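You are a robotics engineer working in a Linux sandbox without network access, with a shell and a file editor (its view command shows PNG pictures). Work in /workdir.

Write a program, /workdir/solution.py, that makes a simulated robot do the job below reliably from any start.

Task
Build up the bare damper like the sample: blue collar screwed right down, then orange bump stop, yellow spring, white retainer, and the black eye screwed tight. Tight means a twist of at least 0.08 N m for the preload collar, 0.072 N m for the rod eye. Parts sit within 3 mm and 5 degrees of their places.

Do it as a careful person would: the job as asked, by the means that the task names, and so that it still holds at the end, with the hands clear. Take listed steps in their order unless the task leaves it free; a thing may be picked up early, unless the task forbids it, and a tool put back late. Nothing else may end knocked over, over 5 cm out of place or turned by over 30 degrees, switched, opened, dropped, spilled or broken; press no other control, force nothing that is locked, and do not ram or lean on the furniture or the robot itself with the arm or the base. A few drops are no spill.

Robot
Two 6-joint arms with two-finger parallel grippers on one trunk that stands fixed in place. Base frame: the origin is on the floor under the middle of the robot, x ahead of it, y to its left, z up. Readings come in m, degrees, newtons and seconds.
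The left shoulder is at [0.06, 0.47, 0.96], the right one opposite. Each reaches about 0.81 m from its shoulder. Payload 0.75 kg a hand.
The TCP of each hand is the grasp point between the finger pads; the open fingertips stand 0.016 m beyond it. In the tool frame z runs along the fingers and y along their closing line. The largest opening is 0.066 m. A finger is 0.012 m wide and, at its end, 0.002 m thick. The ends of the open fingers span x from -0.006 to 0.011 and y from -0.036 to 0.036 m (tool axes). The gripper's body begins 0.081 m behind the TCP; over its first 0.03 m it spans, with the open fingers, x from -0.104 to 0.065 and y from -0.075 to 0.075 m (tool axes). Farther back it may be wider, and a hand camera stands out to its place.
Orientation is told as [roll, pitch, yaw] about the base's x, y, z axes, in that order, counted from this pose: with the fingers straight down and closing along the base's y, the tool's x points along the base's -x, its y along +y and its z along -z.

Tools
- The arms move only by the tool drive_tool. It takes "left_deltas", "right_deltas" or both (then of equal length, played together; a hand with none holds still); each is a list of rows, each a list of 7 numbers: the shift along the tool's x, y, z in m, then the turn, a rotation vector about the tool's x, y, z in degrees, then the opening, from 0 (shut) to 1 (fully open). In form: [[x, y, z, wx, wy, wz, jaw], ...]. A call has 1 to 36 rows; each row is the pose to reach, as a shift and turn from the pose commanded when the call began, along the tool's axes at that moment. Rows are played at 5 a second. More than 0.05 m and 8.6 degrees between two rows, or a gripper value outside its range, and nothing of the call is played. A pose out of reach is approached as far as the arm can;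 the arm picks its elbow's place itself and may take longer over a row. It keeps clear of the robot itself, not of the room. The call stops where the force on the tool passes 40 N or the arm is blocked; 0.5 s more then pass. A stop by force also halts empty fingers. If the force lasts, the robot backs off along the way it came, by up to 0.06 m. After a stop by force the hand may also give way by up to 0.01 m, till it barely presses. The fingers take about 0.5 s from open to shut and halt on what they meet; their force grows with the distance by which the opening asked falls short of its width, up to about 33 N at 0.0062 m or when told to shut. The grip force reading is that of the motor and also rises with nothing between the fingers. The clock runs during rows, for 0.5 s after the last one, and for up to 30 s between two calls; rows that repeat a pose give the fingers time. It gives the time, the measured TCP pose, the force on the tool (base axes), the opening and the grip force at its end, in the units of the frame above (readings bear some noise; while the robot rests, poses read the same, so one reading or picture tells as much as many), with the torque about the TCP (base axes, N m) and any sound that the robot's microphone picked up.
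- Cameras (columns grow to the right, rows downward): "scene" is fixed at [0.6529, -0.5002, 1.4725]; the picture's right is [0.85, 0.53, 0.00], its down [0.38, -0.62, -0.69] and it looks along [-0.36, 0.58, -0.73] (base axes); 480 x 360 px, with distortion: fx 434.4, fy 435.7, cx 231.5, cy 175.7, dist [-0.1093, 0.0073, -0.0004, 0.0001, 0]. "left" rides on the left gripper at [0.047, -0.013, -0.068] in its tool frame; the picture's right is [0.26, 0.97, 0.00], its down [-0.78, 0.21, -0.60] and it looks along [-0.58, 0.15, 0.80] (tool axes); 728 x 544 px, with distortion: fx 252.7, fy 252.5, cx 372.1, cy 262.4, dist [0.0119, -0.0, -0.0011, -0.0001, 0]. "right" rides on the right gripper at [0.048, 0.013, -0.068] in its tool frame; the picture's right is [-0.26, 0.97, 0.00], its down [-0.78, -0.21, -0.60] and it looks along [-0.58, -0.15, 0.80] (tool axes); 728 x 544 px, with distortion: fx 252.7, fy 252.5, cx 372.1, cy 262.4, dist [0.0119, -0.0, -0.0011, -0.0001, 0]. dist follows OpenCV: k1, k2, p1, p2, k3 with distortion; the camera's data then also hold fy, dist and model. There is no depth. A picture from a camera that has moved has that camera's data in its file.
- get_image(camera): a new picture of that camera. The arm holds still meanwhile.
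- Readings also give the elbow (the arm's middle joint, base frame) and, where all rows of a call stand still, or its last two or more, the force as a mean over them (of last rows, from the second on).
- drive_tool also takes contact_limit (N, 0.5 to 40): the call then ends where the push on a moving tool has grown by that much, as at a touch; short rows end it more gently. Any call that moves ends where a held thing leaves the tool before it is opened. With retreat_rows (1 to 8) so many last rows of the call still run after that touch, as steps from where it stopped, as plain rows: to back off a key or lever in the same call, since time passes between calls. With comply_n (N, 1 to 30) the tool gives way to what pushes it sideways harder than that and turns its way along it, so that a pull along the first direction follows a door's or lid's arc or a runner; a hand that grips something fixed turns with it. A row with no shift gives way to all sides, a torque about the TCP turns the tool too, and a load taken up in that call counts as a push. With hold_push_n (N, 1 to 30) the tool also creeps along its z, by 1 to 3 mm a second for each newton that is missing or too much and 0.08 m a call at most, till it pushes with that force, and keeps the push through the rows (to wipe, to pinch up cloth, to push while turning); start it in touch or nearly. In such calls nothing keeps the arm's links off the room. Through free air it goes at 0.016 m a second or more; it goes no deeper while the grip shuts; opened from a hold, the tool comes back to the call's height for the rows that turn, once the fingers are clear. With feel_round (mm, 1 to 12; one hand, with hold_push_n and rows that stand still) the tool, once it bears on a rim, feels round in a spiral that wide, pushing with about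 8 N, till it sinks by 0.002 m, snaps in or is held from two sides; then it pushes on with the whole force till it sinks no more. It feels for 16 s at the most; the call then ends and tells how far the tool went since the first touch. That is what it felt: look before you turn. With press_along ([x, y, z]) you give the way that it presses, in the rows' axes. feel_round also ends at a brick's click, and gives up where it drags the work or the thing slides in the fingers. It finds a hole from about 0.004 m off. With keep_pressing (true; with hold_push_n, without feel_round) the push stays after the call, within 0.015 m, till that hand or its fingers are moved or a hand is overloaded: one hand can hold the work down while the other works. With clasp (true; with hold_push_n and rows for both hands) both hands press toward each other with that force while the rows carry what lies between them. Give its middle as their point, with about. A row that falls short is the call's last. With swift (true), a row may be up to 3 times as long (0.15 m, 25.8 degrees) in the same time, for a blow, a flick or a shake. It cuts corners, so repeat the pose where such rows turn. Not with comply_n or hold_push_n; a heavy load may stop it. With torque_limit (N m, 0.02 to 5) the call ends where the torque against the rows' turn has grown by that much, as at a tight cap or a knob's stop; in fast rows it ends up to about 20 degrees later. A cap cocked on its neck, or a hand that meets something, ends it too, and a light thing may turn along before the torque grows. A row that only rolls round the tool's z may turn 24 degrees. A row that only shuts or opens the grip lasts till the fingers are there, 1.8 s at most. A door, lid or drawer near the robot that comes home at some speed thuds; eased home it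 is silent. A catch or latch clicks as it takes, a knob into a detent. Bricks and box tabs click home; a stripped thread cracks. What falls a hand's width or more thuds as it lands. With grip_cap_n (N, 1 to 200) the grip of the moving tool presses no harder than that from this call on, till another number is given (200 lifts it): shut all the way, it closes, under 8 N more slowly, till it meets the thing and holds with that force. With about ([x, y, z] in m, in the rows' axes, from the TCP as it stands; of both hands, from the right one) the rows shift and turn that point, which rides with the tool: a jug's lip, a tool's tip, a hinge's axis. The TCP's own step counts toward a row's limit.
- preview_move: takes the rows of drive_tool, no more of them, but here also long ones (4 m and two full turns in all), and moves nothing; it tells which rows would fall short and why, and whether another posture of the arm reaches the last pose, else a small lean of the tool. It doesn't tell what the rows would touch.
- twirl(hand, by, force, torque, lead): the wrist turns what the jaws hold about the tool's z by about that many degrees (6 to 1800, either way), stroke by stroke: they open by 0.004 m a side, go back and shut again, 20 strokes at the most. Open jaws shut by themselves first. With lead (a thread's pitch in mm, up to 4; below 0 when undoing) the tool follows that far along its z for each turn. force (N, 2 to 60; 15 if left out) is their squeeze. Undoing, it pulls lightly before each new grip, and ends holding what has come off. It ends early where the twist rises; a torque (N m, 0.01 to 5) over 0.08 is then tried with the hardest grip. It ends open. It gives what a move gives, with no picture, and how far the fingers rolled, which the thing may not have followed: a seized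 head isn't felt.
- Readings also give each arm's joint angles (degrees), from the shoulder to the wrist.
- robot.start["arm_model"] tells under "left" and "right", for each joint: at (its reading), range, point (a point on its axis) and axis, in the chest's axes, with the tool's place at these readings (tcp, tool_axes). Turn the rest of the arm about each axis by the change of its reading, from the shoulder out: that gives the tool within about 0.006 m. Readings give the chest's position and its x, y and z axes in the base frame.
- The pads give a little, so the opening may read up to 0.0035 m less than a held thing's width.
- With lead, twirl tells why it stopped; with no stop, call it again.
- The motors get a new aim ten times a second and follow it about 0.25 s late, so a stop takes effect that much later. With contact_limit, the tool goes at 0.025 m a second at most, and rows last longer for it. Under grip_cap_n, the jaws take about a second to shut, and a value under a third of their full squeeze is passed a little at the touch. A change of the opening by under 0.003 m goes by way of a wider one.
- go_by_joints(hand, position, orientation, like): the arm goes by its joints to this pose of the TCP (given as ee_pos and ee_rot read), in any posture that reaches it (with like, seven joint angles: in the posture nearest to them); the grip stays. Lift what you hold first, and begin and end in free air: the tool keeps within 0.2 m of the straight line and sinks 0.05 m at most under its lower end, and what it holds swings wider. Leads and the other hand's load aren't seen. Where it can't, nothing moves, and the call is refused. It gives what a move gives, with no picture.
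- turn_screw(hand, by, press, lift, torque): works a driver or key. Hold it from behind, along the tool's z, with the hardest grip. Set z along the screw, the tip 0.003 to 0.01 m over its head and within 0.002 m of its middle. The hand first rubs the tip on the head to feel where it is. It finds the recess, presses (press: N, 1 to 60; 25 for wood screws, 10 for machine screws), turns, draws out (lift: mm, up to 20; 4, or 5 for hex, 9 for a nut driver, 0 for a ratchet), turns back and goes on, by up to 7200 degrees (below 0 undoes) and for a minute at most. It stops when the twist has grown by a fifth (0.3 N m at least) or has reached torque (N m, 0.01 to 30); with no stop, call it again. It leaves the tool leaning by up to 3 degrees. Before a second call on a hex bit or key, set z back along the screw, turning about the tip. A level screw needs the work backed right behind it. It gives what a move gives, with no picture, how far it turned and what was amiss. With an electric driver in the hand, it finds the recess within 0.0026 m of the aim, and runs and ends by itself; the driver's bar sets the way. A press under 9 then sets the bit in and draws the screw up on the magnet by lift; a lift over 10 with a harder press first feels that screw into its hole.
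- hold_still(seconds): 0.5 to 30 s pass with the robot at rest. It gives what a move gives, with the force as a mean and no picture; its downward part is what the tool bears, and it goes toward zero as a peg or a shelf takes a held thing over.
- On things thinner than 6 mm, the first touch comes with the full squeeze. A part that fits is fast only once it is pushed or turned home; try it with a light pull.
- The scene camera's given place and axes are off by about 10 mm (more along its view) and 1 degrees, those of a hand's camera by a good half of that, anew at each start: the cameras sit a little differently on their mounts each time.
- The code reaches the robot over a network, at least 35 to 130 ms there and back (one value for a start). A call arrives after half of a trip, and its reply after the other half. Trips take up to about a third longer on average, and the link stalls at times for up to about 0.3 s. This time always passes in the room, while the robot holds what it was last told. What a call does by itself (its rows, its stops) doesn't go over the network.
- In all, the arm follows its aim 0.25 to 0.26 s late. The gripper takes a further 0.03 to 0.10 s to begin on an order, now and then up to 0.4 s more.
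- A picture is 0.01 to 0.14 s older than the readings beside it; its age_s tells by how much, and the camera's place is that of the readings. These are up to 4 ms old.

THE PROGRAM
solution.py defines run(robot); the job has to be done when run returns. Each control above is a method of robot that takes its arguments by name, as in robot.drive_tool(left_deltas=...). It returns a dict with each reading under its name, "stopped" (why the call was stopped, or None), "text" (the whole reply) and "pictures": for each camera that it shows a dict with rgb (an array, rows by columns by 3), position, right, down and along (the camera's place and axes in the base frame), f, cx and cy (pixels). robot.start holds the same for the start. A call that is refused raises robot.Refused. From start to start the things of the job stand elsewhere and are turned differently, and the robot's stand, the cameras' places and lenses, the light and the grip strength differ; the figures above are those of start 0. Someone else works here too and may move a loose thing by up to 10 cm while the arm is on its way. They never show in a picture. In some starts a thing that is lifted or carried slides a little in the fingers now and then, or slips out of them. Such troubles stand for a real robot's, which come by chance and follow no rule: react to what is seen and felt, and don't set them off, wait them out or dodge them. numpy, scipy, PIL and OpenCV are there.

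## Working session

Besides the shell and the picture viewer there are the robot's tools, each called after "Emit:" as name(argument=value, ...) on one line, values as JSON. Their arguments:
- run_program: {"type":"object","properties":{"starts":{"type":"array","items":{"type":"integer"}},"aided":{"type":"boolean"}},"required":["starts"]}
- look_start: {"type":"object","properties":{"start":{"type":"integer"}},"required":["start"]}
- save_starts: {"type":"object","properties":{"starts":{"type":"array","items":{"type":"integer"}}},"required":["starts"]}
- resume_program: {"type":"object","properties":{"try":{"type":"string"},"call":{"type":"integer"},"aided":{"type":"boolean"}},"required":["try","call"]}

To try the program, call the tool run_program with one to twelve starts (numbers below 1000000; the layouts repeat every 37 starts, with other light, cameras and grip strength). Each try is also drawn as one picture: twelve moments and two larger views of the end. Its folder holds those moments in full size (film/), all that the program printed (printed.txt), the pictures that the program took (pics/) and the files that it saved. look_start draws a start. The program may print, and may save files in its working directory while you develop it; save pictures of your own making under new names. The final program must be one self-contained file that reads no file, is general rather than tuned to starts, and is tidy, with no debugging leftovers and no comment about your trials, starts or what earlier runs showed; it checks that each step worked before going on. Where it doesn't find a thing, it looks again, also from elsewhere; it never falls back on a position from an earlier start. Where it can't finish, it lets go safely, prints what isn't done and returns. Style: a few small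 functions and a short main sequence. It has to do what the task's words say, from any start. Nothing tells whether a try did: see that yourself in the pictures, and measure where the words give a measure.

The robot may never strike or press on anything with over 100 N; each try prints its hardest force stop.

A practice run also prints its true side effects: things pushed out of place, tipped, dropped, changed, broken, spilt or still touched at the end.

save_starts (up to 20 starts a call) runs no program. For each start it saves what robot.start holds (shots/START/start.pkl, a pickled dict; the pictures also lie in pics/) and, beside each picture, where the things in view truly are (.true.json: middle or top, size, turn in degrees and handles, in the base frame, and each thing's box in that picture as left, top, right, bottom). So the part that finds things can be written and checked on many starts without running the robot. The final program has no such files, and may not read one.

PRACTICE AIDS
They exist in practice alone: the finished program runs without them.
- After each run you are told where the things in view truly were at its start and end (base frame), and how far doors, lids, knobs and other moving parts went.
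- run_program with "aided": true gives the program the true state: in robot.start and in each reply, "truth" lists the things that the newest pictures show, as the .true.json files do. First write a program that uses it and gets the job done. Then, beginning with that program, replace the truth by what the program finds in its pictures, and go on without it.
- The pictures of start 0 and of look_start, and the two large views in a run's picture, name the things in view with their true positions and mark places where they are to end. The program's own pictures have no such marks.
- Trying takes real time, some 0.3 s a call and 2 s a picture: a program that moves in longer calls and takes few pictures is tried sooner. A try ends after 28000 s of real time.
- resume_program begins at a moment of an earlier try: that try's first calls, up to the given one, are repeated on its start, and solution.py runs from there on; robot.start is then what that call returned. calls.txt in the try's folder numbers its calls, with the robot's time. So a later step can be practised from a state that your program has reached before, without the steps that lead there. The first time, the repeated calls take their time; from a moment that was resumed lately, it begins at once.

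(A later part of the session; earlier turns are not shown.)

```bash
cd /workdir; ls; wc -l src/*.py
```

```text
__pycache__
ba.py
cal.pkl
dev.py
fitstand.py
harness.py
kin.py
lib.py
logs.py
montage.py
off.py
pics
rec.py
replay.py
runs
sfm.py
shots
solution.py
src
start0
survey.pkl
survey_x.pkl
t_cal.py
t_dims.py
t_epi.py
t_epi2.py
t_ext.py
t_find.py
t_finger.py
t_lag.py
t_lag2.py
t_log.py
t_ortho.py
t_plan.py
t_sight.py
t_spring.py
t_stock.py
t_survey.py
t_tau.py
t_tmp.py
view
   59 src/10_geometry.py
  173 src/20_arm.py
  160 src/30_view.py
  165 src/40_calibration.py
  195 src/50_parts.py
   77 src/60_plan.py
  163 src/70_hold.py
  195 src/80_job.py
 1187 total
```

```bash
cd /workdir; cat src/00*.py src/10_geometry.py src/20_arm.py src/30_view.py src/40_calibration.py
```

```text
"""Builds up the bare damper: collar, bump stop, spring, retainer and rod eye."""
import itertools

import cv2
import numpy as np
from scipy import ndimage
from scipy.optimize import least_squares, minimize
from scipy.spatial.transform import Rotation

TABLE = 0.75
OPENING = 0.066
UP = np.array([0.0, 0.0, 1.0])
deg = np.radians


class Failed(Exception):
    """A step that could not be done."""


# ---------------------------------------------------------------- geometry

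def turn(vector):
    return Rotation.from_rotvec(vector).as_matrix()


def pose(position=(0, 0, 0), rotation=np.eye(3)):
    T = np.tile(np.eye(4), np.shape(rotation)[:-2] + (1, 1))
    T[..., :3, :3], T[..., :3, 3] = rotation, position
    return T


def step(six):
    """The pose for a shift and a rotation vector."""
    return pose(six[:3], turn(six[3:]))


def gap(A, B):
    """Shift and rotation vector that lead from pose B to pose A."""
    return np.r_[A[:3, 3] - B[:3, 3], Rotation.from_matrix(A[:3, :3] @ B[:3, :3].T).as_rotvec()]


def carry(T, points):
    return np.asarray(points) @ T[:3, :3].T + T[:3, 3]


def attitude(roll, pitch, yaw):
    """Tool axes for angles in degrees, counted as the robot counts them."""
    return Rotation.from_euler("xyz", [roll, pitch, yaw], degrees=True).as_matrix() * [-1, 1, -1]


def yaw_of(T):
    return np.arctan2(-T[0, 1], T[1, 1])


def unit(v):
    return v / np.linalg.norm(v, axis=-1, keepdims=True)


inv, norm = np.linalg.inv, np.linalg.norm


# ---------------------------------------------------------------- arms

JOINTS = [0, 1, 3, 4, 5, 6]
SLACK = deg([0.12, 0.8, 0.35, 0.15, 0.2, 0.2])  # about how far a joint's aim must lead before it moves
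TRUST = np.array([0.7, 1, 0.4, 0.4, 0.4, 0.4])  # how much one reading tells of that
NUDGE = deg([0.03, 0.1, 0.08])                  # least change of aim for a joint that sticks


class Arm:
    """One arm: kinematics, the errors found in its readings, and friction-aware motion."""

    def __init__(self, robot, name):
        self.robot, self.name, self.side = robot, name, 1 if name == "left" else -1
        start = robot.start
        model = start["arm_model"][name]
        chest = pose(start["chest position"], np.array(start["chest axes"]).T)
        self.zero, self.limits = deg(model["at"])[JOINTS], deg(model["range"])[JOINTS]
        self.points = carry(chest, model["point"])[JOINTS]
        self.axes = unit(np.array(model["axis"])[JOINTS] @ chest[:3, :3].T)
        self.home = chest @ pose(model["tcp"], Rotation.from_matrix(np.array(model["tool_axes"]).T).as_matrix())
        self.errors = np.zeros(12)              # six joint offsets, then the camera's seat
        self.band = np.array([-SLACK, SLACK])   # aim minus reading at which a joint gives way, back and forth
        self.lead = np.zeros(6)                 # where in that band the aim lies, from -1 to 1
        self.outline = None
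        self.read(start)
        self.aim, self.jaw = self.q.copy(), min(self.width, OPENING)

    def links(self, q):
        T = np.eye(4)
        for i in range(6):
            R = turn(np.multiply.outer(q[..., i] - self.zero[i], self.axes[i]))
            T = T @ pose(self.points[i] - R @ self.points[i], R)
            yield T

    def fk(self, q):
        return list(self.links(q))[-1] @ self.home

    def jacobian(self, q):
        links = np.array(list(self.links(q)))
        axes = np.einsum("nij,nj->ni", links[:, :3, :3], self.axes)
        points = np.einsum("nij,nj->ni", links[:, :3, :3], self.points) + links[:, :3, 3]
        T = links[-1] @ self.home
        return T, np.c_[np.cross(axes, T[:3, 3] - points), axes].T

    def ik(self, T, seed):
        """The joint readings at which the tool truly has pose T."""
        q = seed + self.errors[:6]
        for _ in range(40):
            now, J = self.jacobian(q)
            error = gap(T, now)
            if abs(error).max() < 1e-5:
                break
            change = np.linalg.solve(J.T @ J + 1e-6 * np.eye(6), J.T @ error)
            q = q + change * min(1, 0.3 / abs(change).max())
            q[2] = max(q[2], deg(18))
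        return q - self.errors[:6]

    def wrist(self, T):
        """The wrist's offset from the shoulder at a tool pose."""
        return T[:3, 3] - T[:3, 2] * norm(self.home[:3, 3] - self.points[4]) - self.points[1]

    def heading(self, place):
        return np.arctan2(*(place - self.points[1])[1::-1])

    def overreach(self, T):
        """By how much a tool pose lies too far out, for a bent elbow and a shoulder short of its stop."""
        upper, fore = self.points[2] - self.points[1], norm(self.points[4] - self.points[2])
        lowest = np.arccos(upper[2] / norm(upper)) + self.limits[1, 1] + self.errors[1] - self.zero[1] - deg(2.5)
        out, up = norm(upper) * np.array([np.sin(lowest), np.cos(lowest)])
        wrist = self.wrist(T)
        beyond = norm(wrist[:2]) - out - np.sqrt(max(0, fore ** 2 - min(0, wrist[2] - up) ** 2))
        return max(beyond, norm(wrist) - 0.985 * (norm(upper) + fore))

    def drawn_in(self, T):
        """The pose, drawn toward the shoulder as far as needed to reach it."""
        for _ in range(3):
            T = pose(-max(0, self.overreach(T)) * unit(self.wrist(T) * [1, 1, 0])) @ T
        return T

    def read(self, reply):
        """Takes in a reply; the tool's position sharpens the rounded joint angles."""
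        q = deg(reply[self.name + "_joint angles"])[JOINTS]
        T, J = self.jacobian(q)
        self.q = q + np.linalg.pinv(J[:3]) @ (reply[self.name + "_ee_pos"] - T[:3, 3])
        self.width, self.reply = reply[self.name + "_grip_width"], reply

    @property
    def tool(self):
        return self.fk(self.q + self.errors[:6])

    def lag(self, lead):
        return self.band.mean(axis=0) + lead * (self.band[1] - self.band[0]) / 2

    def drive(self, aims, jaw=None, free=True, **options):
        """Plays joint aims as rows; in free air it learns the friction from them."""
        self.jaw = self.jaw if jaw is None else float(np.clip(jaw, 0, OPENING))
        steps = inv(self.fk(self.aim)) @ self.fk(np.array(aims))
        turns = Rotation.from_matrix(steps[:, :3, :3]).as_rotvec(degrees=True)
        rows = np.c_[steps[:, :3, 3], turns, np.full(len(aims), self.jaw / OPENING)]
        before = self.q
        self.read(self.robot.drive_tool(**{self.name + "_deltas": rows.tolist()}, **options))
        self.aim = aims[-1].copy()
        if self.reply["stopped"]:
            self.aim = self.q.copy()
            if "left the tool" in self.reply["stopped"]:
                raise Failed("it slipped out of the fingers")
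            if "torque_limit" not in options:
                raise Failed("the hand met something")
        elif free:
            for edge, way in zip(self.band, (-1, 1)):
                miss = self.aim - self.q - edge
                slid = (way * self.lead > 0.99) & (way * (self.q - before) > deg(0.08))
                edge += TRUST * miss * (slid | (way * miss > 0))
            self.band = self.lag(0) + np.outer((-1, 1), np.maximum(self.lag(1) - self.lag(0), SLACK / 2))
        return self.reply

    def follow(self, poses, jaw=None, rest=0, **options):
        """Leads the tool through true poses, each joint's aim ahead by its friction."""
        q, last, rows = self.q, self.aim, []
        for T in poses:
            previous, q = q, self.ik(T, q)
            self.lead = np.clip(self.lead + 4 * (q - previous) / SLACK, -1, 1)
            aim = q + self.lag(self.lead)
            size = gap(self.fk(aim), self.fk(last))
            count = int(max(norm(size[:3]) / 0.045, norm(size[3:]) / deg(8))) + 1
            rows += list(np.linspace(last, aim, count + 1)[1:])
            last = aim
        rows += [last] * rest
        for i in range(0, len(rows), 36):
            if self.drive(rows[i:i + 36], jaw, **options)["stopped"]:
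                break
        return self.reply

    def move(self, T, pace=0.03, **options):
        """Goes straight to a true pose, by at most `pace` metres a row, easing in and out."""
        start = self.tool
        spin = self.twist(T) - self.twist(start)
        way = gap(pose(T[:3, 3], turn(-spin * UP) @ T[:3, :3]), start)
        count = int(1.5 * max(norm(way[:3]) / pace, np.hypot(spin, norm(way[3:])) / deg(8))) + 1
        poses = [pose(start[:3, 3] + s * way[:3], turn(s * spin * UP) @ turn(s * way[3:]) @ start[:3, :3])
                 for s in (1 - np.cos(np.linspace(0, np.pi, count + 1)[1:])) / 2]
        return self.follow([self.drawn_in(T) for T in poses[:-1]] + poses[-1:], **options)

    def twist(self, T):
        """The tool's yaw, counted so that the wrist need not pass its stop between two such values."""
        heading = self.heading(T[:3, 3])
        return heading + (yaw_of(T) - heading + np.pi) % (2 * np.pi) - np.pi

    def settle(self, place, point=(0, 0, 0), within=(0.0007, 0.001), tries=10, free=True):
        """Brings a point of the tool to a place, sideways and in height, by the three big joints."""
        for _ in range(tries):
            T, J = self.jacobian(self.q + self.errors[:6])
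            error = place - carry(T, point)
            if norm(error[:2]) < within[0] and abs(error[2]) < within[1]:
                return True
            J = J[:3, :3] + np.cross(J[3:, :3].T, T[:3, :3] @ point).T
            change = np.zeros(6)
            for joints in ([0, 2], [0, 1, 2]):
                change[joints] = np.linalg.lstsq((J.T * [1, 1, within[0] / within[1] * 0.5])[joints].T,
                                                 error * [1, 1, within[0] / within[1] * 0.5])[0]
                if abs(error - J @ change[:3])[2] < 0.8 * within[1]:
                    break
            needed = norm(J[:2] * change[:3], axis=0) / within[0] + abs(J[2] * change[:3]) / within[1] > 0.35
            way, aim = np.sign(change[:3]) * needed, self.aim.copy()
            self.lead[:3] = np.where(needed, way, self.lead[:3])
            aim[:3] += way * np.maximum(way * (self.q + change + self.lag(self.lead) - aim)[:3], NUDGE)
            self.drive([aim] * 3, free=free)
        return False

    def grip(self, jaw, **options):
        return self.drive([self.aim] * 2, jaw, free=False, **options)


# ---------------------------------------------------------------- pictures

# Finger outline as the hand's camera sees it (mm, tool axes, y from the pad): outer edge, tip, back edge.
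FINGER = np.array([[17.5, 13.2, -20], [9.4, -0.2, 16], [7, -0.2, 16], [-1.1, -0.2, 16], [-15.5, 3.8, -25]]) / 1000


class View:
    """A picture from a hand's camera, placed by the arm's present calibration."""

    def __init__(self, arm, picture=None):
        picture = picture or arm.robot.get_image(camera=arm.name)["pictures"][arm.name]
        axes = Rotation.from_matrix(np.array([picture["right"], picture["down"], picture["along"]]).T)
        self.arm, self.q, self.width = arm, arm.q, arm.width
        self.seat = inv(arm.fk(arm.q)) @ pose(picture["position"], axes.as_matrix())
        self.focus, self.centre = np.array([picture["f"], picture["fy"]]), np.array([picture["cx"], picture["cy"]])
        self.dist = np.array(picture["dist"], float)
        self.rgb = np.array(picture["rgb"], np.uint8)
        upper = self.rgb[:self.rgb.shape[0] // 2:2, ::2].reshape(-1, 3)
        self.white = np.median(upper[upper[:, 2] >= np.percentile(upper[:, 2], 60)], axis=0).astype(np.float32)

    @property
    def colour(self):
        return self.rgb / self.white

    @property
    def linear(self):
        """Proportional to the light, so that blur does not shift edges."""
        return cv2.LUT(self.rgb, (np.arange(256, dtype=np.float32)[:, None, None] / self.white) ** 2.2)

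    @property
    def tool(self):
        return self.arm.fk(self.q + self.arm.errors[:6])

    @property
    def mount(self):
        return self.seat @ step(self.arm.errors[6:])

    @property
    def camera(self):
        return self.tool @ self.mount

    def pixels(self, points, camera=None):
        """Where points show; `camera` is the camera's pose in their frame (the base frame if left out)."""
        p = carry(inv(self.camera if camera is None else camera), points)
        x, y = np.moveaxis(p[..., :2] / np.maximum(p[..., 2:], 0.004), -1, 0)
        k1, k2, p1, p2, _ = self.dist
        r2 = np.minimum(x * x + y * y, 4)
        radial = 1 + k1 * r2 + k2 * r2 * r2
        bend = np.stack([2 * p1 * x * y + p2 * (r2 + 2 * x * x), p1 * (r2 + 2 * y * y) + 2 * p2 * x * y], -1)
        return (np.stack([x, y], -1) * radial[..., None] + bend * (r2 < 4)[..., None]) * self.focus + self.centre

    def rays(self, pixels):
        """Unit rays, in the camera's axes, through pixels."""
        flat = cv2.undistortPoints(((pixels - self.centre) / self.focus).reshape(-1, 1, 2), np.eye(3), self.dist)
        return unit(np.c_[flat[:, 0], np.ones(len(flat))])

    def free(self):
        """True where no finger covers the picture."""
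        mask = np.ones(self.rgb.shape[:2], np.uint8)
        tip = np.array([[x, y, 0.0165] for x in (-0.002, 0.009) for y in (-0.0005, 0.002)])
        far = np.array([[x, y, -0.02] for x in (-0.015, 0.02) for y in (0, 0.014)])
        for side in (1, -1):
            near, back = (self.pixels((p + [0, self.width / 2, 0]) * [1, side, 1], self.mount) for p in (tip, far))
            hull = cv2.convexHull(np.r_[near, near + 10 * (back - near)].round().astype(np.int32))
            cv2.fillConvexPoly(mask, hull, 0)
        return cv2.erode(mask, np.ones((3, 3))) > 0


def sample(image, pixels, outside=np.nan):
    """Interpolated values of an image at an array of pixels."""
    flat = np.asarray(pixels, np.float32).reshape(pixels.shape[0], -1, 2)
    values = cv2.remap(np.asarray(image, np.float32), flat, None, cv2.INTER_LINEAR, borderValue=(outside,) * 4)
    return values.reshape(pixels.shape[:-1] + image.shape[2:])


def top_view(views, grid, height):
    """The median colour, over the views, of a grid of places at one height over the table."""
    points, layers = np.dstack([grid, np.full(grid.shape[:2], TABLE + height)]), []
    for view in views:
        layer = sample(np.where(view.free()[..., None], view.colour, np.nan), view.pixels(points))
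        layer[norm(points - view.camera[:3, 3], axis=-1) > 0.5] = np.nan
        layers.append(layer)
    layers = np.sort(layers, axis=0)
    count = np.isfinite(layers).sum(axis=0, keepdims=True)
    return np.nan_to_num(np.take_along_axis(layers, count // 2 % len(views), axis=0)[0])


def circle(radius, height, angles):
    """Points and tangents of a level circle."""
    c, s = np.cos(angles), np.sin(angles)
    return np.c_[radius * c, radius * s, height + 0 * c, -s, c, 0 * c]


def segment(a, b, count):
    """Points and tangents of a straight edge, its ends left out."""
    return np.c_[np.linspace(a, b, count + 2)[1:-1], np.tile(unit(np.subtract(b, a)), (count, 1))]


def flanks(radius, low, high, eye, count):
    """The two outlines of an upright cylinder; seen from the eye, each runs with the cylinder on its left."""
    edges = []
    for side in (1, -1):
        angle = np.arctan2(eye[1], eye[0]) + side * np.arccos(min(1, radius / norm(eye[:2])))
        x, y = radius * np.cos(angle), radius * np.sin(angle)
        edges.append(segment(*[(x, y, low), (x, y, high)][::side], count))
    return np.vstack(edges)


def hidden(points, eye, cylinders):
    """True for points that one of the upright cylinders (radius, low, high) hides from the eye."""
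    way, covered = eye - points, np.zeros(len(points), bool)
    nearest = -(points[:, :2] * way[:, :2]).sum(1) / (way[:, :2] ** 2).sum(1)
    for radius, low, high in cylinders:
        first, last = np.clip(np.sort([(z - points[:, 2]) / way[:, 2] for z in (low, high)], axis=0), 0, 1)
        closest = points[:, :2] + way[:, :2] * np.clip(nearest, first, last)[:, None]
        covered |= (last - first > 0.002) & (norm(closest, axis=1) < radius - 0.0002)
    return covered


def edge_pixels(view, camera, edges):
    """The pixels of edge points and the normals there, which point to the edge's left."""
    pixels = view.pixels(edges[:, :3], camera)
    along = unit(view.pixels(edges[:, :3] + 1e-4 * edges[:, 3:], camera) - pixels + 1e-9)
    return pixels, along[:, ::-1] * [1, -1]


def find_edges(view, camera, edges, reach, image, free):
    """Seeks the strongest edge across each model edge. Gives rows of point, pixel, normal and weight."""
    pixels, normals = edge_pixels(view, camera, edges)
    along = normals[:, ::-1] * [-1, 1]
    offsets = np.arange(-reach - 1.5, reach + 1.6, 0.25)
    probes = pixels[:, None] + offsets[:, None] * normals[:, None]
    profile = np.mean([sample(image, probes + k * along[:, None], 0) for k in (-1, 0, 1)], axis=0)
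    slope = 4 * ndimage.gaussian_filter1d(profile, 2.5, axis=1, order=1)
    slope = norm(slope, axis=2) / 3 ** 0.5 if slope.ndim == 3 else slope
    peaks = (slope[:, 1:-1] >= slope[:, :-2]) & (slope[:, 1:-1] > slope[:, 2:])
    best = (peaks * slope[:, 1:-1] * np.exp(-(offsets[1:-1] / reach) ** 2)).argmax(axis=1) + 1
    a, b, c = (slope[np.arange(len(best)), best + k] for k in (-1, 0, 1))
    shift = offsets[best] + 0.125 * (a - c) / np.minimum(a - 2 * b + c, -1e-9)
    found = pixels + shift[:, None] * normals
    good = (b > 0.012) & (abs(shift) < reach) & (np.minimum(sample(free, found, 0), sample(free, pixels, 0)) > 0.99)
    return np.c_[edges[:, :3], found, normals, np.minimum(b / 0.08, 1)][good]


def misfit(view, camera, found):
    """How far, in pixels, the model's edge points lie across the edges that were found for them."""
    return ((view.pixels(found[:, :3], camera) - found[:, 3:5]) * found[:, 5:7]).sum(axis=1)


def soften(residuals, scale):
    """Residuals whose squares grow ever more slowly beyond `scale`."""
    return np.sign(residuals) * np.sqrt(np.log1p((residuals / scale) ** 2))


def refine(residuals, start, spread, steps=8):
    """Least squares from a first guess whose entries may be off by about `spread`."""
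    return start + least_squares(lambda change: residuals(start + change), 0 * start, x_scale=spread,
                                 max_nfev=steps, ftol=1e-3).x


# ---------------------------------------------------------------- the stands, and calibration on them

PLATE = np.array([0.028, 0.036, 0.0065])        # half sides and thickness
SCREWS = [(x, y, 0.0077) for x in (-0.02, 0.02) for y in (-0.028, 0.028)]
BLOCK, CAP, THREAD = (0.022, 0.007, 0.024), (0.0125, 0.024, 0.035), (0.011, 0.035, 0.0515)
BODY, ROD = (0.0103, 0.0515, 0.0865), (0.0029, 0.0865, 0.1335)
BUILT = (0.017, 0.035, 0.155)                   # all that a finished damper carries
SPREAD = np.r_[deg([1.5, 1, 1, 3, 2, 3]), [0.007] * 3, deg([0.7] * 3)]


def stand_edges(eye, cover):
    """The edges of a stand that show from the eye; `cover` lists cylinders that hide its column."""
    corners = PLATE[:2] * np.array([(1, 1), (-1, 1), (-1, -1), (1, -1)])
    edges = []
    for a, b in zip(corners, np.roll(corners, -1, axis=0)):
        height = 0 if (eye[:2] - a) @ (a + b) > 0 else PLATE[2]
        edges.append(segment((*a, height), (*b, height), 12))
    edges += [circle(0.0037, 0, np.arange(6) * np.pi / 3) + [*screw, 0, 0, 0] for screw in SCREWS]
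    edges += [flanks(*CAP, eye, 2), flanks(*THREAD, eye, 4), flanks(*BODY[:2], BODY[2] - 0.002, eye, 10),
              flanks(*ROD, eye, 12)]
    edges = np.vstack(edges)
    column = [(r + 0.002, low, high) for r, low, high in (BLOCK, CAP, THREAD, BODY, ROD)]
    flat = edges[:, 2] < 0.01
    return edges[~(flat & hidden(edges[:, :3], eye, column) | hidden(edges[:, :3], eye, [BODY, *cover]))]


def finger_outline(views):
    """Signed distance, on a threefold grid, from the open fingers: they stay dark while the scene changes."""
    brightest = np.max([view.colour.mean(axis=2) for view in views], axis=0)
    labels, _ = ndimage.label(cv2.resize(brightest, None, fx=3, fy=3, interpolation=cv2.INTER_CUBIC) > 0.62)
    scene = (labels == np.bincount(labels[labels > 0]).argmax()).astype(np.uint8)
    outside, inside = (cv2.distanceTransform(m, cv2.DIST_L2, cv2.DIST_MASK_PRECISE) for m in (scene, 1 - scene))
    return (outside - inside) / 3


def finger_misfit(view):
    points = np.vstack([segment(FINGER[i], FINGER[i + 1], 10)[:, :3] for i in (0, 2, 3)]) + [0, OPENING / 2, 0]
    pixels = view.pixels(np.r_[points, points * [1, -1, 1]], view.mount) * 3 + 1
    return ndimage.map_coordinates(view.arm.outline, pixels.T[::-1], order=1, mode="nearest")


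def match_features(views):
    """Rows of two view numbers and the two rays of a feature that both views show."""
    sift = cv2.SIFT_create(1000, contrastThreshold=0.02, enable_precise_upscale=True)
    features, rows = [], []
    for view in views:
        mask = (view.arm.outline[1::3, 1::3] > 6).astype(np.uint8)
        points, looks = sift.detectAndCompute(view.rgb.mean(axis=2).astype(np.uint8), mask)
        features.append((view.rays(np.array([p.pt for p in points])), np.sqrt(looks / looks.sum(1, keepdims=True))))
    for i, j in itertools.combinations(range(len(views)), 2):
        distance = 1 - features[i][1] @ features[j][1].T
        best, two = distance.argmin(axis=1), np.partition(distance, 1, axis=1)
        good = (two[:, 0] < 0.6 * two[:, 1]) & (distance.argmin(axis=0)[best] == np.arange(len(best)))
        rows.append(np.c_[np.tile([i, j], (good.sum(), 1)), features[i][0][good], features[j][0][best[good]]])
    return np.vstack(rows)


def feature_misfit(cameras, matches):
    """How far, in about pixels, the two rays of each match pass each other."""
    A, B = cameras[matches[:, 0].astype(int)], cameras[matches[:, 1].astype(int)]
    a, b = (np.einsum("nij,nj->ni", C[:, :3, :3], ray) for C, ray in ((A, matches[:, 2:5]), (B, matches[:, 5:8])))
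    across_a, across_b = (np.cross(A[:, :3, 3] - B[:, :3, 3], ray) for ray in (a, b))
    return 250 * (across_a * b).sum(axis=1) / np.sqrt((across_a ** 2 + across_b ** 2).sum(axis=1))


class Calibration:
    """Finds both arms' errors and the two stands from fingers, matched features and the stands' edges."""

    def __init__(self, arms, views):
        self.arms, self.views, self.first = arms, list(views), {view.arm: view for view in views}
        self.stands, self.covers, self.edges = np.zeros((0, 3)), [], []
        for arm in arms:
            arm.outline = finger_outline([view for view in views if view.arm is arm])
        self.matches = np.zeros((0, 8))
        for scale in (30, 5):
            self.adjust(scale)
        self.matches = match_features(views)
        for scale in (10, 4, 1.5, 0.5):
            self.adjust(scale)
        self.matches = self.matches[abs(feature_misfit(self.cameras(), self.matches)) < 3]

    def stand(self, number):
        x, y, yaw = self.stands[number]
        return pose((x, y, TABLE), turn(yaw * UP))

    def cameras(self):
        cameras = np.empty((len(self.views), 4, 4))
        for arm in self.arms:
            own = [i for i, view in enumerate(self.views) if view.arm is arm]
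            tools = arm.fk(np.array([self.views[i].q for i in own]) + arm.errors[:6])
            cameras[own] = tools @ np.array([self.views[i].seat for i in own]) @ step(arm.errors[6:])
        return cameras

    def adjust(self, scale):
        def residuals(x):
            self.arms[0].errors, self.arms[1].errors, self.stands = x[:12], x[12:24], x[24:].reshape(-1, 3)
            cameras, stands = self.cameras(), [inv(self.stand(k)) for k in range(len(self.stands))]
            terms = [x[:24] / spread[:24], 0.7 * soften(feature_misfit(cameras, self.matches), scale)]
            terms += [soften(finger_misfit(view), scale) * max(1, scale / 2) for view in self.first.values()]
            terms += [soften(misfit(self.views[i], stands[k] @ cameras[i], found), scale) * found[:, 7]
                      for i, k, found in self.edges]
            return np.concatenate(terms)

        spread = np.r_[SPREAD, SPREAD, np.tile([0.003, 0.003, 0.03], len(self.stands))]
        start = np.r_[self.arms[0].errors, self.arms[1].errors, self.stands.ravel()]
        residuals(least_squares(residuals, start, x_scale=spread, max_nfev=12, ftol=1e-3).x)

    def measure(self, i, reach):
        view = self.views[i]
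        for k, cover in enumerate(self.covers):
            camera = inv(self.stand(k)) @ view.camera
            if norm(camera[:3, 3]) < 0.4:
                found = find_edges(view, camera, stand_edges(camera[:3, 3], cover), reach, view.linear, view.free())
                if len(found) > 15:
                    yield i, k, found

    def sight(self, view, cover):
        """The damper's pose as one close view shows it, given the cylinders that hide some of it."""
        camera, x, image, free = inv(self.stand(0)) @ view.camera, np.zeros(6), view.linear, view.free()
        spread = np.r_[[0.001] * 3, deg([0.25] * 3)]
        for reach in (4, 2.5, 1.5):
            seen = camera @ step(x)
            found = find_edges(view, seen, stand_edges(seen[:3, 3], self.covers[0] + cover), reach, image, free)
            x = refine(lambda x: np.r_[soften(misfit(view, camera @ step(x), found), reach / 4) * found[:, 7],
                                       x / spread], x, spread)
        return view.camera @ inv(camera @ step(x))

    def place_stands(self, damper, sample):
        self.stands, self.covers = np.array([damper, sample]), [[], [BUILT]]
        for reach in (5, 3, 2, 1.5):
            self.edges = [e for i in range(len(self.views)) for e in self.measure(i, reach)]
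            self.adjust(reach / 4)


def band(size, inner, outer, yaw=None):
    """An averaging kernel between two circles (radii in mm) or, given a yaw, two outlines of the plate."""
    x, y = np.mgrid[-size:size + 1, -size:size + 1]
    distance = np.hypot(x, y)
    if yaw is not None:
        distance = np.maximum(abs(x * np.cos(yaw) + y * np.sin(yaw)) - 1000 * PLATE[0],
                              abs(y * np.cos(yaw) - x * np.sin(yaw)) - 1000 * PLATE[1])
    kernel = ((distance >= inner) & (distance <= outer)).astype(np.float32)
    return kernel / kernel.sum()


def find_stands(views, grid, top):
    """Place and yaw of the bare damper's stand and of the sample's: dark plates, the sample's under yellow."""
    dark, yaws = np.clip((0.7 - top.max(axis=2)) / 0.2, 0, 1), deg(np.arange(0, 180, 3))
    scores = np.array([cv2.filter2D(dark, -1, band(56, -7, -1, yaw) - band(56, 2, 7, yaw)) for yaw in yaws])
    best, stands = scores.max(axis=0), []
    for _ in range(2):
        i, j = np.unravel_index(best.argmax(), best.shape)
        if best[i, j] < 0.7:
            raise Failed("the damper and the sample were not both found")
        stands.append([*grid[i, j], yaws[scores[:, i, j].argmax()]])
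        best[norm(grid - grid[i, j], axis=2) < 0.05] = 0

    def yellowness(stand):
        patch = np.mgrid[-0.012:0.013:0.001, -0.012:0.013:0.001].T + stand[:2]
        colour = top_view(views, patch, 0.08)
        return np.mean(colour[..., 1] - colour[..., 2])

    return sorted(stands, key=yellowness)cat: 'src/00*.py': No such file or directory
```

```bash
cd /workdir; cat src/50_parts.py src/60_plan.py
```

```text
# ---------------------------------------------------------------- finding the parts

class Part:
    """A loose part. Its frame has the origin in the middle of its foot and z along its axis."""

    def __init__(self, name, rings, bore, seat, tips, hold, thread=0):
        self.name, self.rings, self.bore = name, np.array(rings) / 1000, bore / 1000
        self.radius, self.height = self.rings[:, 0].max(), self.rings[:, 2].max()
        self.width = 2 * self.radius - 0.0007   # what the opening reads when it is held
        self.seat = seat / 1000                 # its foot over the table when it is in place
        self.tips = tips / 1000                 # the lowest fingertip over its foot when it is picked up
        self.hold = hold / 1000                 # from the fingertips back to the middle of the grip
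        self.thread = thread / 1000             # how far it is screwed down


COLLAR = Part("blue collar", [(16.7, 0, 8.8)], bore=11.2, seat=36.7, tips=1.5, hold=3.5, thread=4.3)
STOP = Part("orange bump stop", [(8, 0, 12)], bore=3.2, seat=88, tips=2.5, hold=4.5)
SPRING = Part("yellow spring", [(14.4, 2, 72)], bore=12, seat=45.7, tips=48, hold=10)
RETAINER = Part("white retainer", [(11.5, 0, 5.5), (15.6, 5.5, 9)], bore=3.3, seat=114.3, tips=2.5, hold=3.5)
EYE = Part("black rod eye", [(6.9, 0, 16), (6.9, 16, 30)], bore=3, seat=124, tips=5, hold=5, thread=4.2)
PARTS = [COLLAR, STOP, SPRING, RETAINER, EYE]
GRID = np.moveaxis(np.mgrid[0.18:0.66:0.001, -0.42:0.40:0.001], 0, -1)


def likeness(part, colour):
    """From 0 to 1, how well colours (the table's white being 1, 1, 1) fit a part."""
    r, g, b = np.moveaxis(colour, -1, 0)
    orange = (r - g) / (r + g + 0.1)
    value = {COLLAR: lambda: ((b - r) / (b + r + 0.1) - 0.15) / 0.15,
             STOP: lambda: (orange - 0.12) / 0.08,
             SPRING: lambda: np.minimum((g - b) / (g + b + 0.1) - 0.06, 0.28 - 1.5 * orange) / 0.1,
             RETAINER: lambda: np.minimum(b - 0.4, 0.3 - abs(r - b)) / 0.15,
             EYE: lambda: np.minimum(0.55 - np.maximum(r, b), 0.25 - abs(r - b)) / 0.15}[part]()
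    value = np.clip(value, 0, 1).astype(np.float32)
    return cv2.morphologyEx(value, cv2.MORPH_CLOSE, np.ones((9, 9))) if part is SPRING else value


def outline(part, eye):
    """The edges of a part's outline seen from the eye (in its frame), each with the part on its left."""
    edges, facing = [], np.arctan2(eye[1], eye[0])
    for radius, low, high in part.rings:
        half = np.arccos(min(1, radius / norm(eye[:2])))
        near, far = np.linspace(-half, half, 18)[1:-1], np.linspace(half, 2 * np.pi - half, 22)[1:-1]
        edges.append(flanks(radius, low, high, eye, int(np.clip((high - low) * 800, 4, 20))))
        for height, above in ((low, -1), (high, 1)):
            behind = (eye[2] - height) * above > 0
            edges.append(circle(radius, height, facing + (far if behind else near)) * [1, 1, 1, *[-above * (-1) ** behind] * 3])
    edges = np.vstack(edges)
    points = edges[:, :3]
    beyond = ~hidden(points, eye, part.rings) & ~hidden(points, 2 * points - eye, part.rings)
    return edges[beyond]


def spring_shape(view, camera, within):
    """A picture of the spring with the gaps between its coils filled, for a spring about where it is expected."""
    r, g, b = np.moveaxis(view.colour, -1, 0)
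    near, filled = np.zeros((2,) + r.shape, np.uint8)
    around = np.vstack([circle(SPRING.radius + within, height, np.arange(16) * np.pi / 8)[:, :3]
                        for height in (-within, SPRING.height + within)])
    cv2.fillConvexPoly(near, cv2.convexHull(view.pixels(around, camera).round().astype(np.int32)), 1)
    labels, _ = ndimage.label(near & view.free() & (g - b > 0.27 * (g + b + 0.1)) & (r - g < 0.17 * (r + g + 0.1)),
                              np.ones((3, 3)))
    sizes = np.bincount(labels.ravel())[1:]
    if sizes.sum() > 0.05 * near.sum():
        wire = np.isin(labels, 1 + np.flatnonzero(sizes > 0.15 * sizes.max()))
        cv2.fillConvexPoly(filled, cv2.convexHull(cv2.findNonZero(wire.astype(np.uint8))), 1)
    return filled.astype(np.float32)


def agreement(part, view, camera):
    """From 0 to 1, how much the view looks as if the part were there; None where it would not show."""
    edges = outline(part, camera[:3, 3])
    pixels = view.pixels(edges[:, :3], camera)
    middle, free = view.pixels(part.height / 2 * UP, camera), view.free()
    own = likeness(part, view.colour)
    inner, outer = middle + 0.7 * (pixels - middle), pixels + unit(pixels - middle) * 0.004 * view.focus / norm(camera[:3, 3])
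    shows = np.minimum(sample(free, inner[None], 0), sample(free, outer[None], 0))[0] > 0.99
    if shows.mean() < 0.3:
        return None
    inside, outside = (sample(own, p[None, shows]).mean() for p in (inner, outer))
    if part is RETAINER:
        grey, hole = view.colour.mean(axis=2), view.pixels(part.height * UP, camera)
        darkest = np.nanmin(sample(grey, hole + np.mgrid[-2:3, -2:3].T, 1))
        return inside * np.clip(3 * (1 - darkest / np.median(sample(grey, inner[None, shows]))), 0, 1)
    return inside * (1 - outside)


def candidates(part, top):
    """The likeliest places of a part in a top view, with their scores."""
    def mean(image, inner, outer):
        return cv2.filter2D(image, -1, band(int(outer) + 1, inner, outer), borderType=cv2.BORDER_CONSTANT)

    radius, bore, table = 1000 * part.radius, 1000 * part.bore, likeness(RETAINER, top)
    if part is RETAINER:
        grey = top.mean(axis=2)
        face = mean(grey, bore + 2, radius - 2)
        rough = np.sqrt(abs(mean(grey ** 2, bore + 2, radius - 2) - face ** 2))
        scores = np.clip(2.5 * (face - mean(grey, 0, bore - 1) - 3 * rough) / (face + 0.1), 0, 1)
        scores *= mean(table, bore + 2, radius + 8) ** 2
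    else:
        scores = mean(likeness(part, top), 0 if part in (SPRING, EYE) else bore + 0.5, radius)
        scores *= (0.1 + 0.9 * mean(table, radius + 3, radius + 10)) ** (1 if part is SPRING else 2)
    for _ in range(5):
        best = np.unravel_index(scores.argmax(), scores.shape)
        yield GRID[best], scores[best]
        scores[norm(GRID - GRID[best], axis=2) < 0.01] = 0


def rank_places(part, views, top, stands):
    """Places where the part may stand, best first, with how well the top view and the single views bear it out."""
    ranked = []
    for (x, y), score in candidates(part, top):
        place = pose((x, y, TABLE))
        votes = [agreement(part, view, inv(place) @ view.camera) for view in views
                 if not any(hidden(np.array([[x - a, y - b, part.height / 2]]), view.camera[:3, 3] - (a, b, TABLE),
                                   [(BUILT[0], 0, BUILT[2])])[0] for a, b, _ in stands)]
        votes = [vote for vote in votes if vote is not None and np.isfinite(vote)]
        if votes and norm(stands[:, :2] - (x, y), axis=1).min() > 0.03:
            ranked.append((max(score, 0) ** 0.5 * np.percentile(votes, 45), place))
    return sorted(ranked, key=lambda entry: -entry[0])


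def part_edges(part, eye):
    edges = outline(part, eye)
    if part is EYE:
        return edges[edges[:, 2] < part.rings[0, 2] - 0.001]
    if part is SPRING:
        return edges
    return np.r_[edges, circle(part.bore, part.height, np.arange(20) * np.pi / 10) * [1, 1, 1, -1, -1, -1]]


def best_shift(part, view, camera, within):
    """The sideways shift (in the part's frame, across the line of sight) that lays its outline on its colour."""
    edges = part_edges(part, camera[:3, 3])
    pixels, normals = edge_pixels(view, camera, edges)
    own = view.colour.mean(axis=2) if part is RETAINER else likeness(part, view.colour)
    own = spring_shape(view, camera, within) if part is SPRING else own
    own = cv2.GaussianBlur(np.where(view.free(), own, np.nan), (3, 3), 0)
    scale = norm(camera[:3, 3]) / view.focus[0]
    size = min(int(within / scale), 45)
    shifts = np.mgrid[-size:size + 1, -size:size + 1].reshape(2, -1).T
    contrast = np.nan_to_num(sample(own, pixels + 2 * normals + shifts[:, None]) - sample(own, pixels - 2 * normals + shifts[:, None]))
    if part is RETAINER:
        contrast = np.clip(contrast, -0.03, np.where(norm(edges[:, :2], axis=1) < 0.005, 0.5, 0.05))
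    middle = view.pixels(part.height / 2 * UP, camera)
    before, after = view.rays(np.array([middle, middle + shifts[contrast.sum(axis=1).argmax()]])) @ camera[:3, :3].T
    return before, after


def fit_part(part, sights, guess, spread, within):
    """The part's pose that fits its edges best.

    `sights` pairs views with their cameras' poses, in the same frame as `guess`. `spread` tells how far the
    guess may be off along and about that frame's axes; `within` how far it is sought for in the last view.
    """
    def placed(x):
        return pose(guess[:3, 3] + x[:3], turn(x[3:]) @ guess[:3, :3])

    def residuals(x, found, scale):
        terms = [soften(misfit(view, inv(placed(x)) @ camera, f), scale) * f[:, 7] for (view, camera), f in zip(sights, found)]
        return np.concatenate(terms + [x / spread])

    view, camera = sights[-1]
    own = inv(guess) @ camera
    before, after = (guess[:3, :3] @ ray for ray in best_shift(part, view, own, within))
    distance, across = norm(own[:3, 3] - part.height / 2 * UP), np.eye(3) - np.outer(after, after)
    weights = np.diag(1e-4 / np.array(spread[:3]))
    x = np.r_[np.linalg.lstsq(np.r_[across, weights], np.r_[-distance * across @ before, 0, 0, 0])[0], 0, 0, 0]
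    images = [(spring_shape(view, inv(placed(x)) @ camera, 0.004) if part is SPRING else view.linear, view.free())
              for view, camera in sights]
    for reach in (4, 3, 2, 1.5):
        cameras = [inv(placed(x)) @ camera for _, camera in sights]
        found = [find_edges(view, camera, part_edges(part, camera[:3, 3]), reach, *image)
                 for (view, _), camera, image in zip(sights, cameras, images)]
        x = refine(lambda x: residuals(x, found, reach / 4), x, spread)
    return placed(x)


def height_on_rod(part, view, camera):
    """The height of a part's foot on the damper: where its rims lie on the strongest edges of the view."""
    image = spring_shape(view, pose(-part.seat * UP) @ camera, 0.01)[..., None] if part is SPRING else view.colour
    image = cv2.GaussianBlur(np.where(view.free()[..., None], image, np.nan), (0, 0), 1.2)

    def support(height):
        own = pose(-height * UP) @ camera
        edges = part_edges(part, own[:3, 3])
        front = circle(part.radius, part.height, np.arctan2(own[1, 3], own[0, 3]) + np.linspace(-1, 1, 16))
        pixels, normals = edge_pixels(view, own, np.r_[edges[norm(edges[:, :2], axis=1) > part.bore + 0.001],
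                                                       front[:16 * (part in (COLLAR, STOP, RETAINER))]])
        change = np.diff(sample(image, pixels + np.multiply.outer((-1.5, 1.5), normals)), axis=0).reshape(len(pixels), -1)
        return np.nansum(np.sqrt(abs(change)) * abs(normals[:, 1:]))

    return max(part.seat + np.arange(-0.003, 0.012, 0.00025), key=support)


# ---------------------------------------------------------------- choosing grasps

LEANS = (25, 15, 35, 45, 5)                     # degrees by which the fingers point away from the camera's side
PAD = 0.003                                     # the middle of the pads along the tool's x


def grasp(part, lean):
    """The tool's pose in the frame of the part that it holds."""
    axes = attitude(0, -lean, 0)
    height = part.tips + part.hold * np.cos(deg(lean)) + 0.005 * np.sin(deg(lean))
    return pose(height * UP - axes @ [PAD, 0, 0.016 - part.hold], axes)


def spot(place, yaw, rise=0):
    """An upright frame at a place, or some way over it."""
    return pose(np.asarray(place) + rise * UP, turn(yaw * UP))


def lattice(xs, ys, zs):
    return np.array(list(itertools.product(xs, ys, zs))) / 1000


HAND = np.vstack([lattice((-20, 8, 35), range(-75, 76, 15), (-78, -100)), lattice((45, 58, 70), (-30, -10, 10, 30), (-62, -90)),
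                  lattice((-104, -80, -55), (-22, 0, 22), (-100, -135)),
                  lattice((-35, 0, 35), (-40, 0, 40), range(-120, -241, -30))])


def hand_points(opening):
    """Points on the hand, in the tool's frame."""
    finger = np.vstack([lattice(np.linspace(-3 - 25 * s, 9 + 22 * s, 3), (0, 2 + 22 * s), [16 - 70 * s])
                        for s in np.linspace(0, 1, 8)]) + [0, opening / 2, 0]
    return np.vstack([finger, finger * [1, -1, 1], HAND])


def clearance(arm, T, points, posts):
    """The least distance from the hand and forearm to upright posts (rows of x, y, radius, top)."""
    forearm = arm.points[1] + np.outer(np.linspace(0.7, 1, 7), arm.wrist(T)) - 0.035 * UP
    points = np.r_[carry(T, points), forearm]
    posts = posts[norm(posts[:, :2] - T[:2, 3], axis=1) < 0.3]
    aside = norm(points[:, None, :2] - posts[:, :2], axis=2) - posts[:, 2]
    return np.maximum(aside, points[:, 2:] - TABLE - posts[:, 3]).min(initial=1)


def crowding(room):
    return np.inf if room < 0.002 else 3 * max(0, 1 - room / 0.014)


def best_pick(arm, part, place, lean, posts):
    """The cost and yaw of the best way to stand the hand round a part on the table."""
    best, hold, points = (np.inf, 0), grasp(part, lean), hand_points(2 * part.radius + 0.018)
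    for swing in sorted(range(-120, 121, 15), key=abs):
        yaw, cost = arm.heading(place) + deg(swing), abs(swing) / 90
        poses = [spot(place, yaw, rise) @ hold for rise in (0, 0.03, 0.07, 0.11, 0.15)]
        if cost < best[0] and max(arm.overreach(T) for T in poses[:2]) < 0:
            cost += crowding(min(clearance(arm, arm.drawn_in(T), points, posts) for T in poses))
            best = min(best, (cost, yaw))
    return best


def mount_yaws(arm, part, foot, lean, posts):
    """The widest run of yaws at which the hand can lead a part from over the rod down to its seat."""
    hold, points, runs = grasp(part, lean), hand_points(2 * part.radius + 0.02), [[]]
    for yaw in arm.heading(foot) + deg(np.arange(-75, 76, 5)):
        low, high = (spot(foot, yaw, rise) @ hold for rise in (part.seat, ROD[2] + 0.015))
        if max(arm.overreach(low), arm.overreach(high)) < 0 and clearance(arm, low, points, posts) > 0.012:
            runs[-1].append(yaw)
        else:
            runs.append([])
    return max(runs, key=len)


def mount_cost(part, yaws):
    if len(yaws) < (13 if part in (COLLAR, EYE) else 3):
        return np.inf
    return max(0, 2.5 - yaws[-1] + yaws[0]) * (1.5 if part in (COLLAR, EYE) else 0.5)
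```

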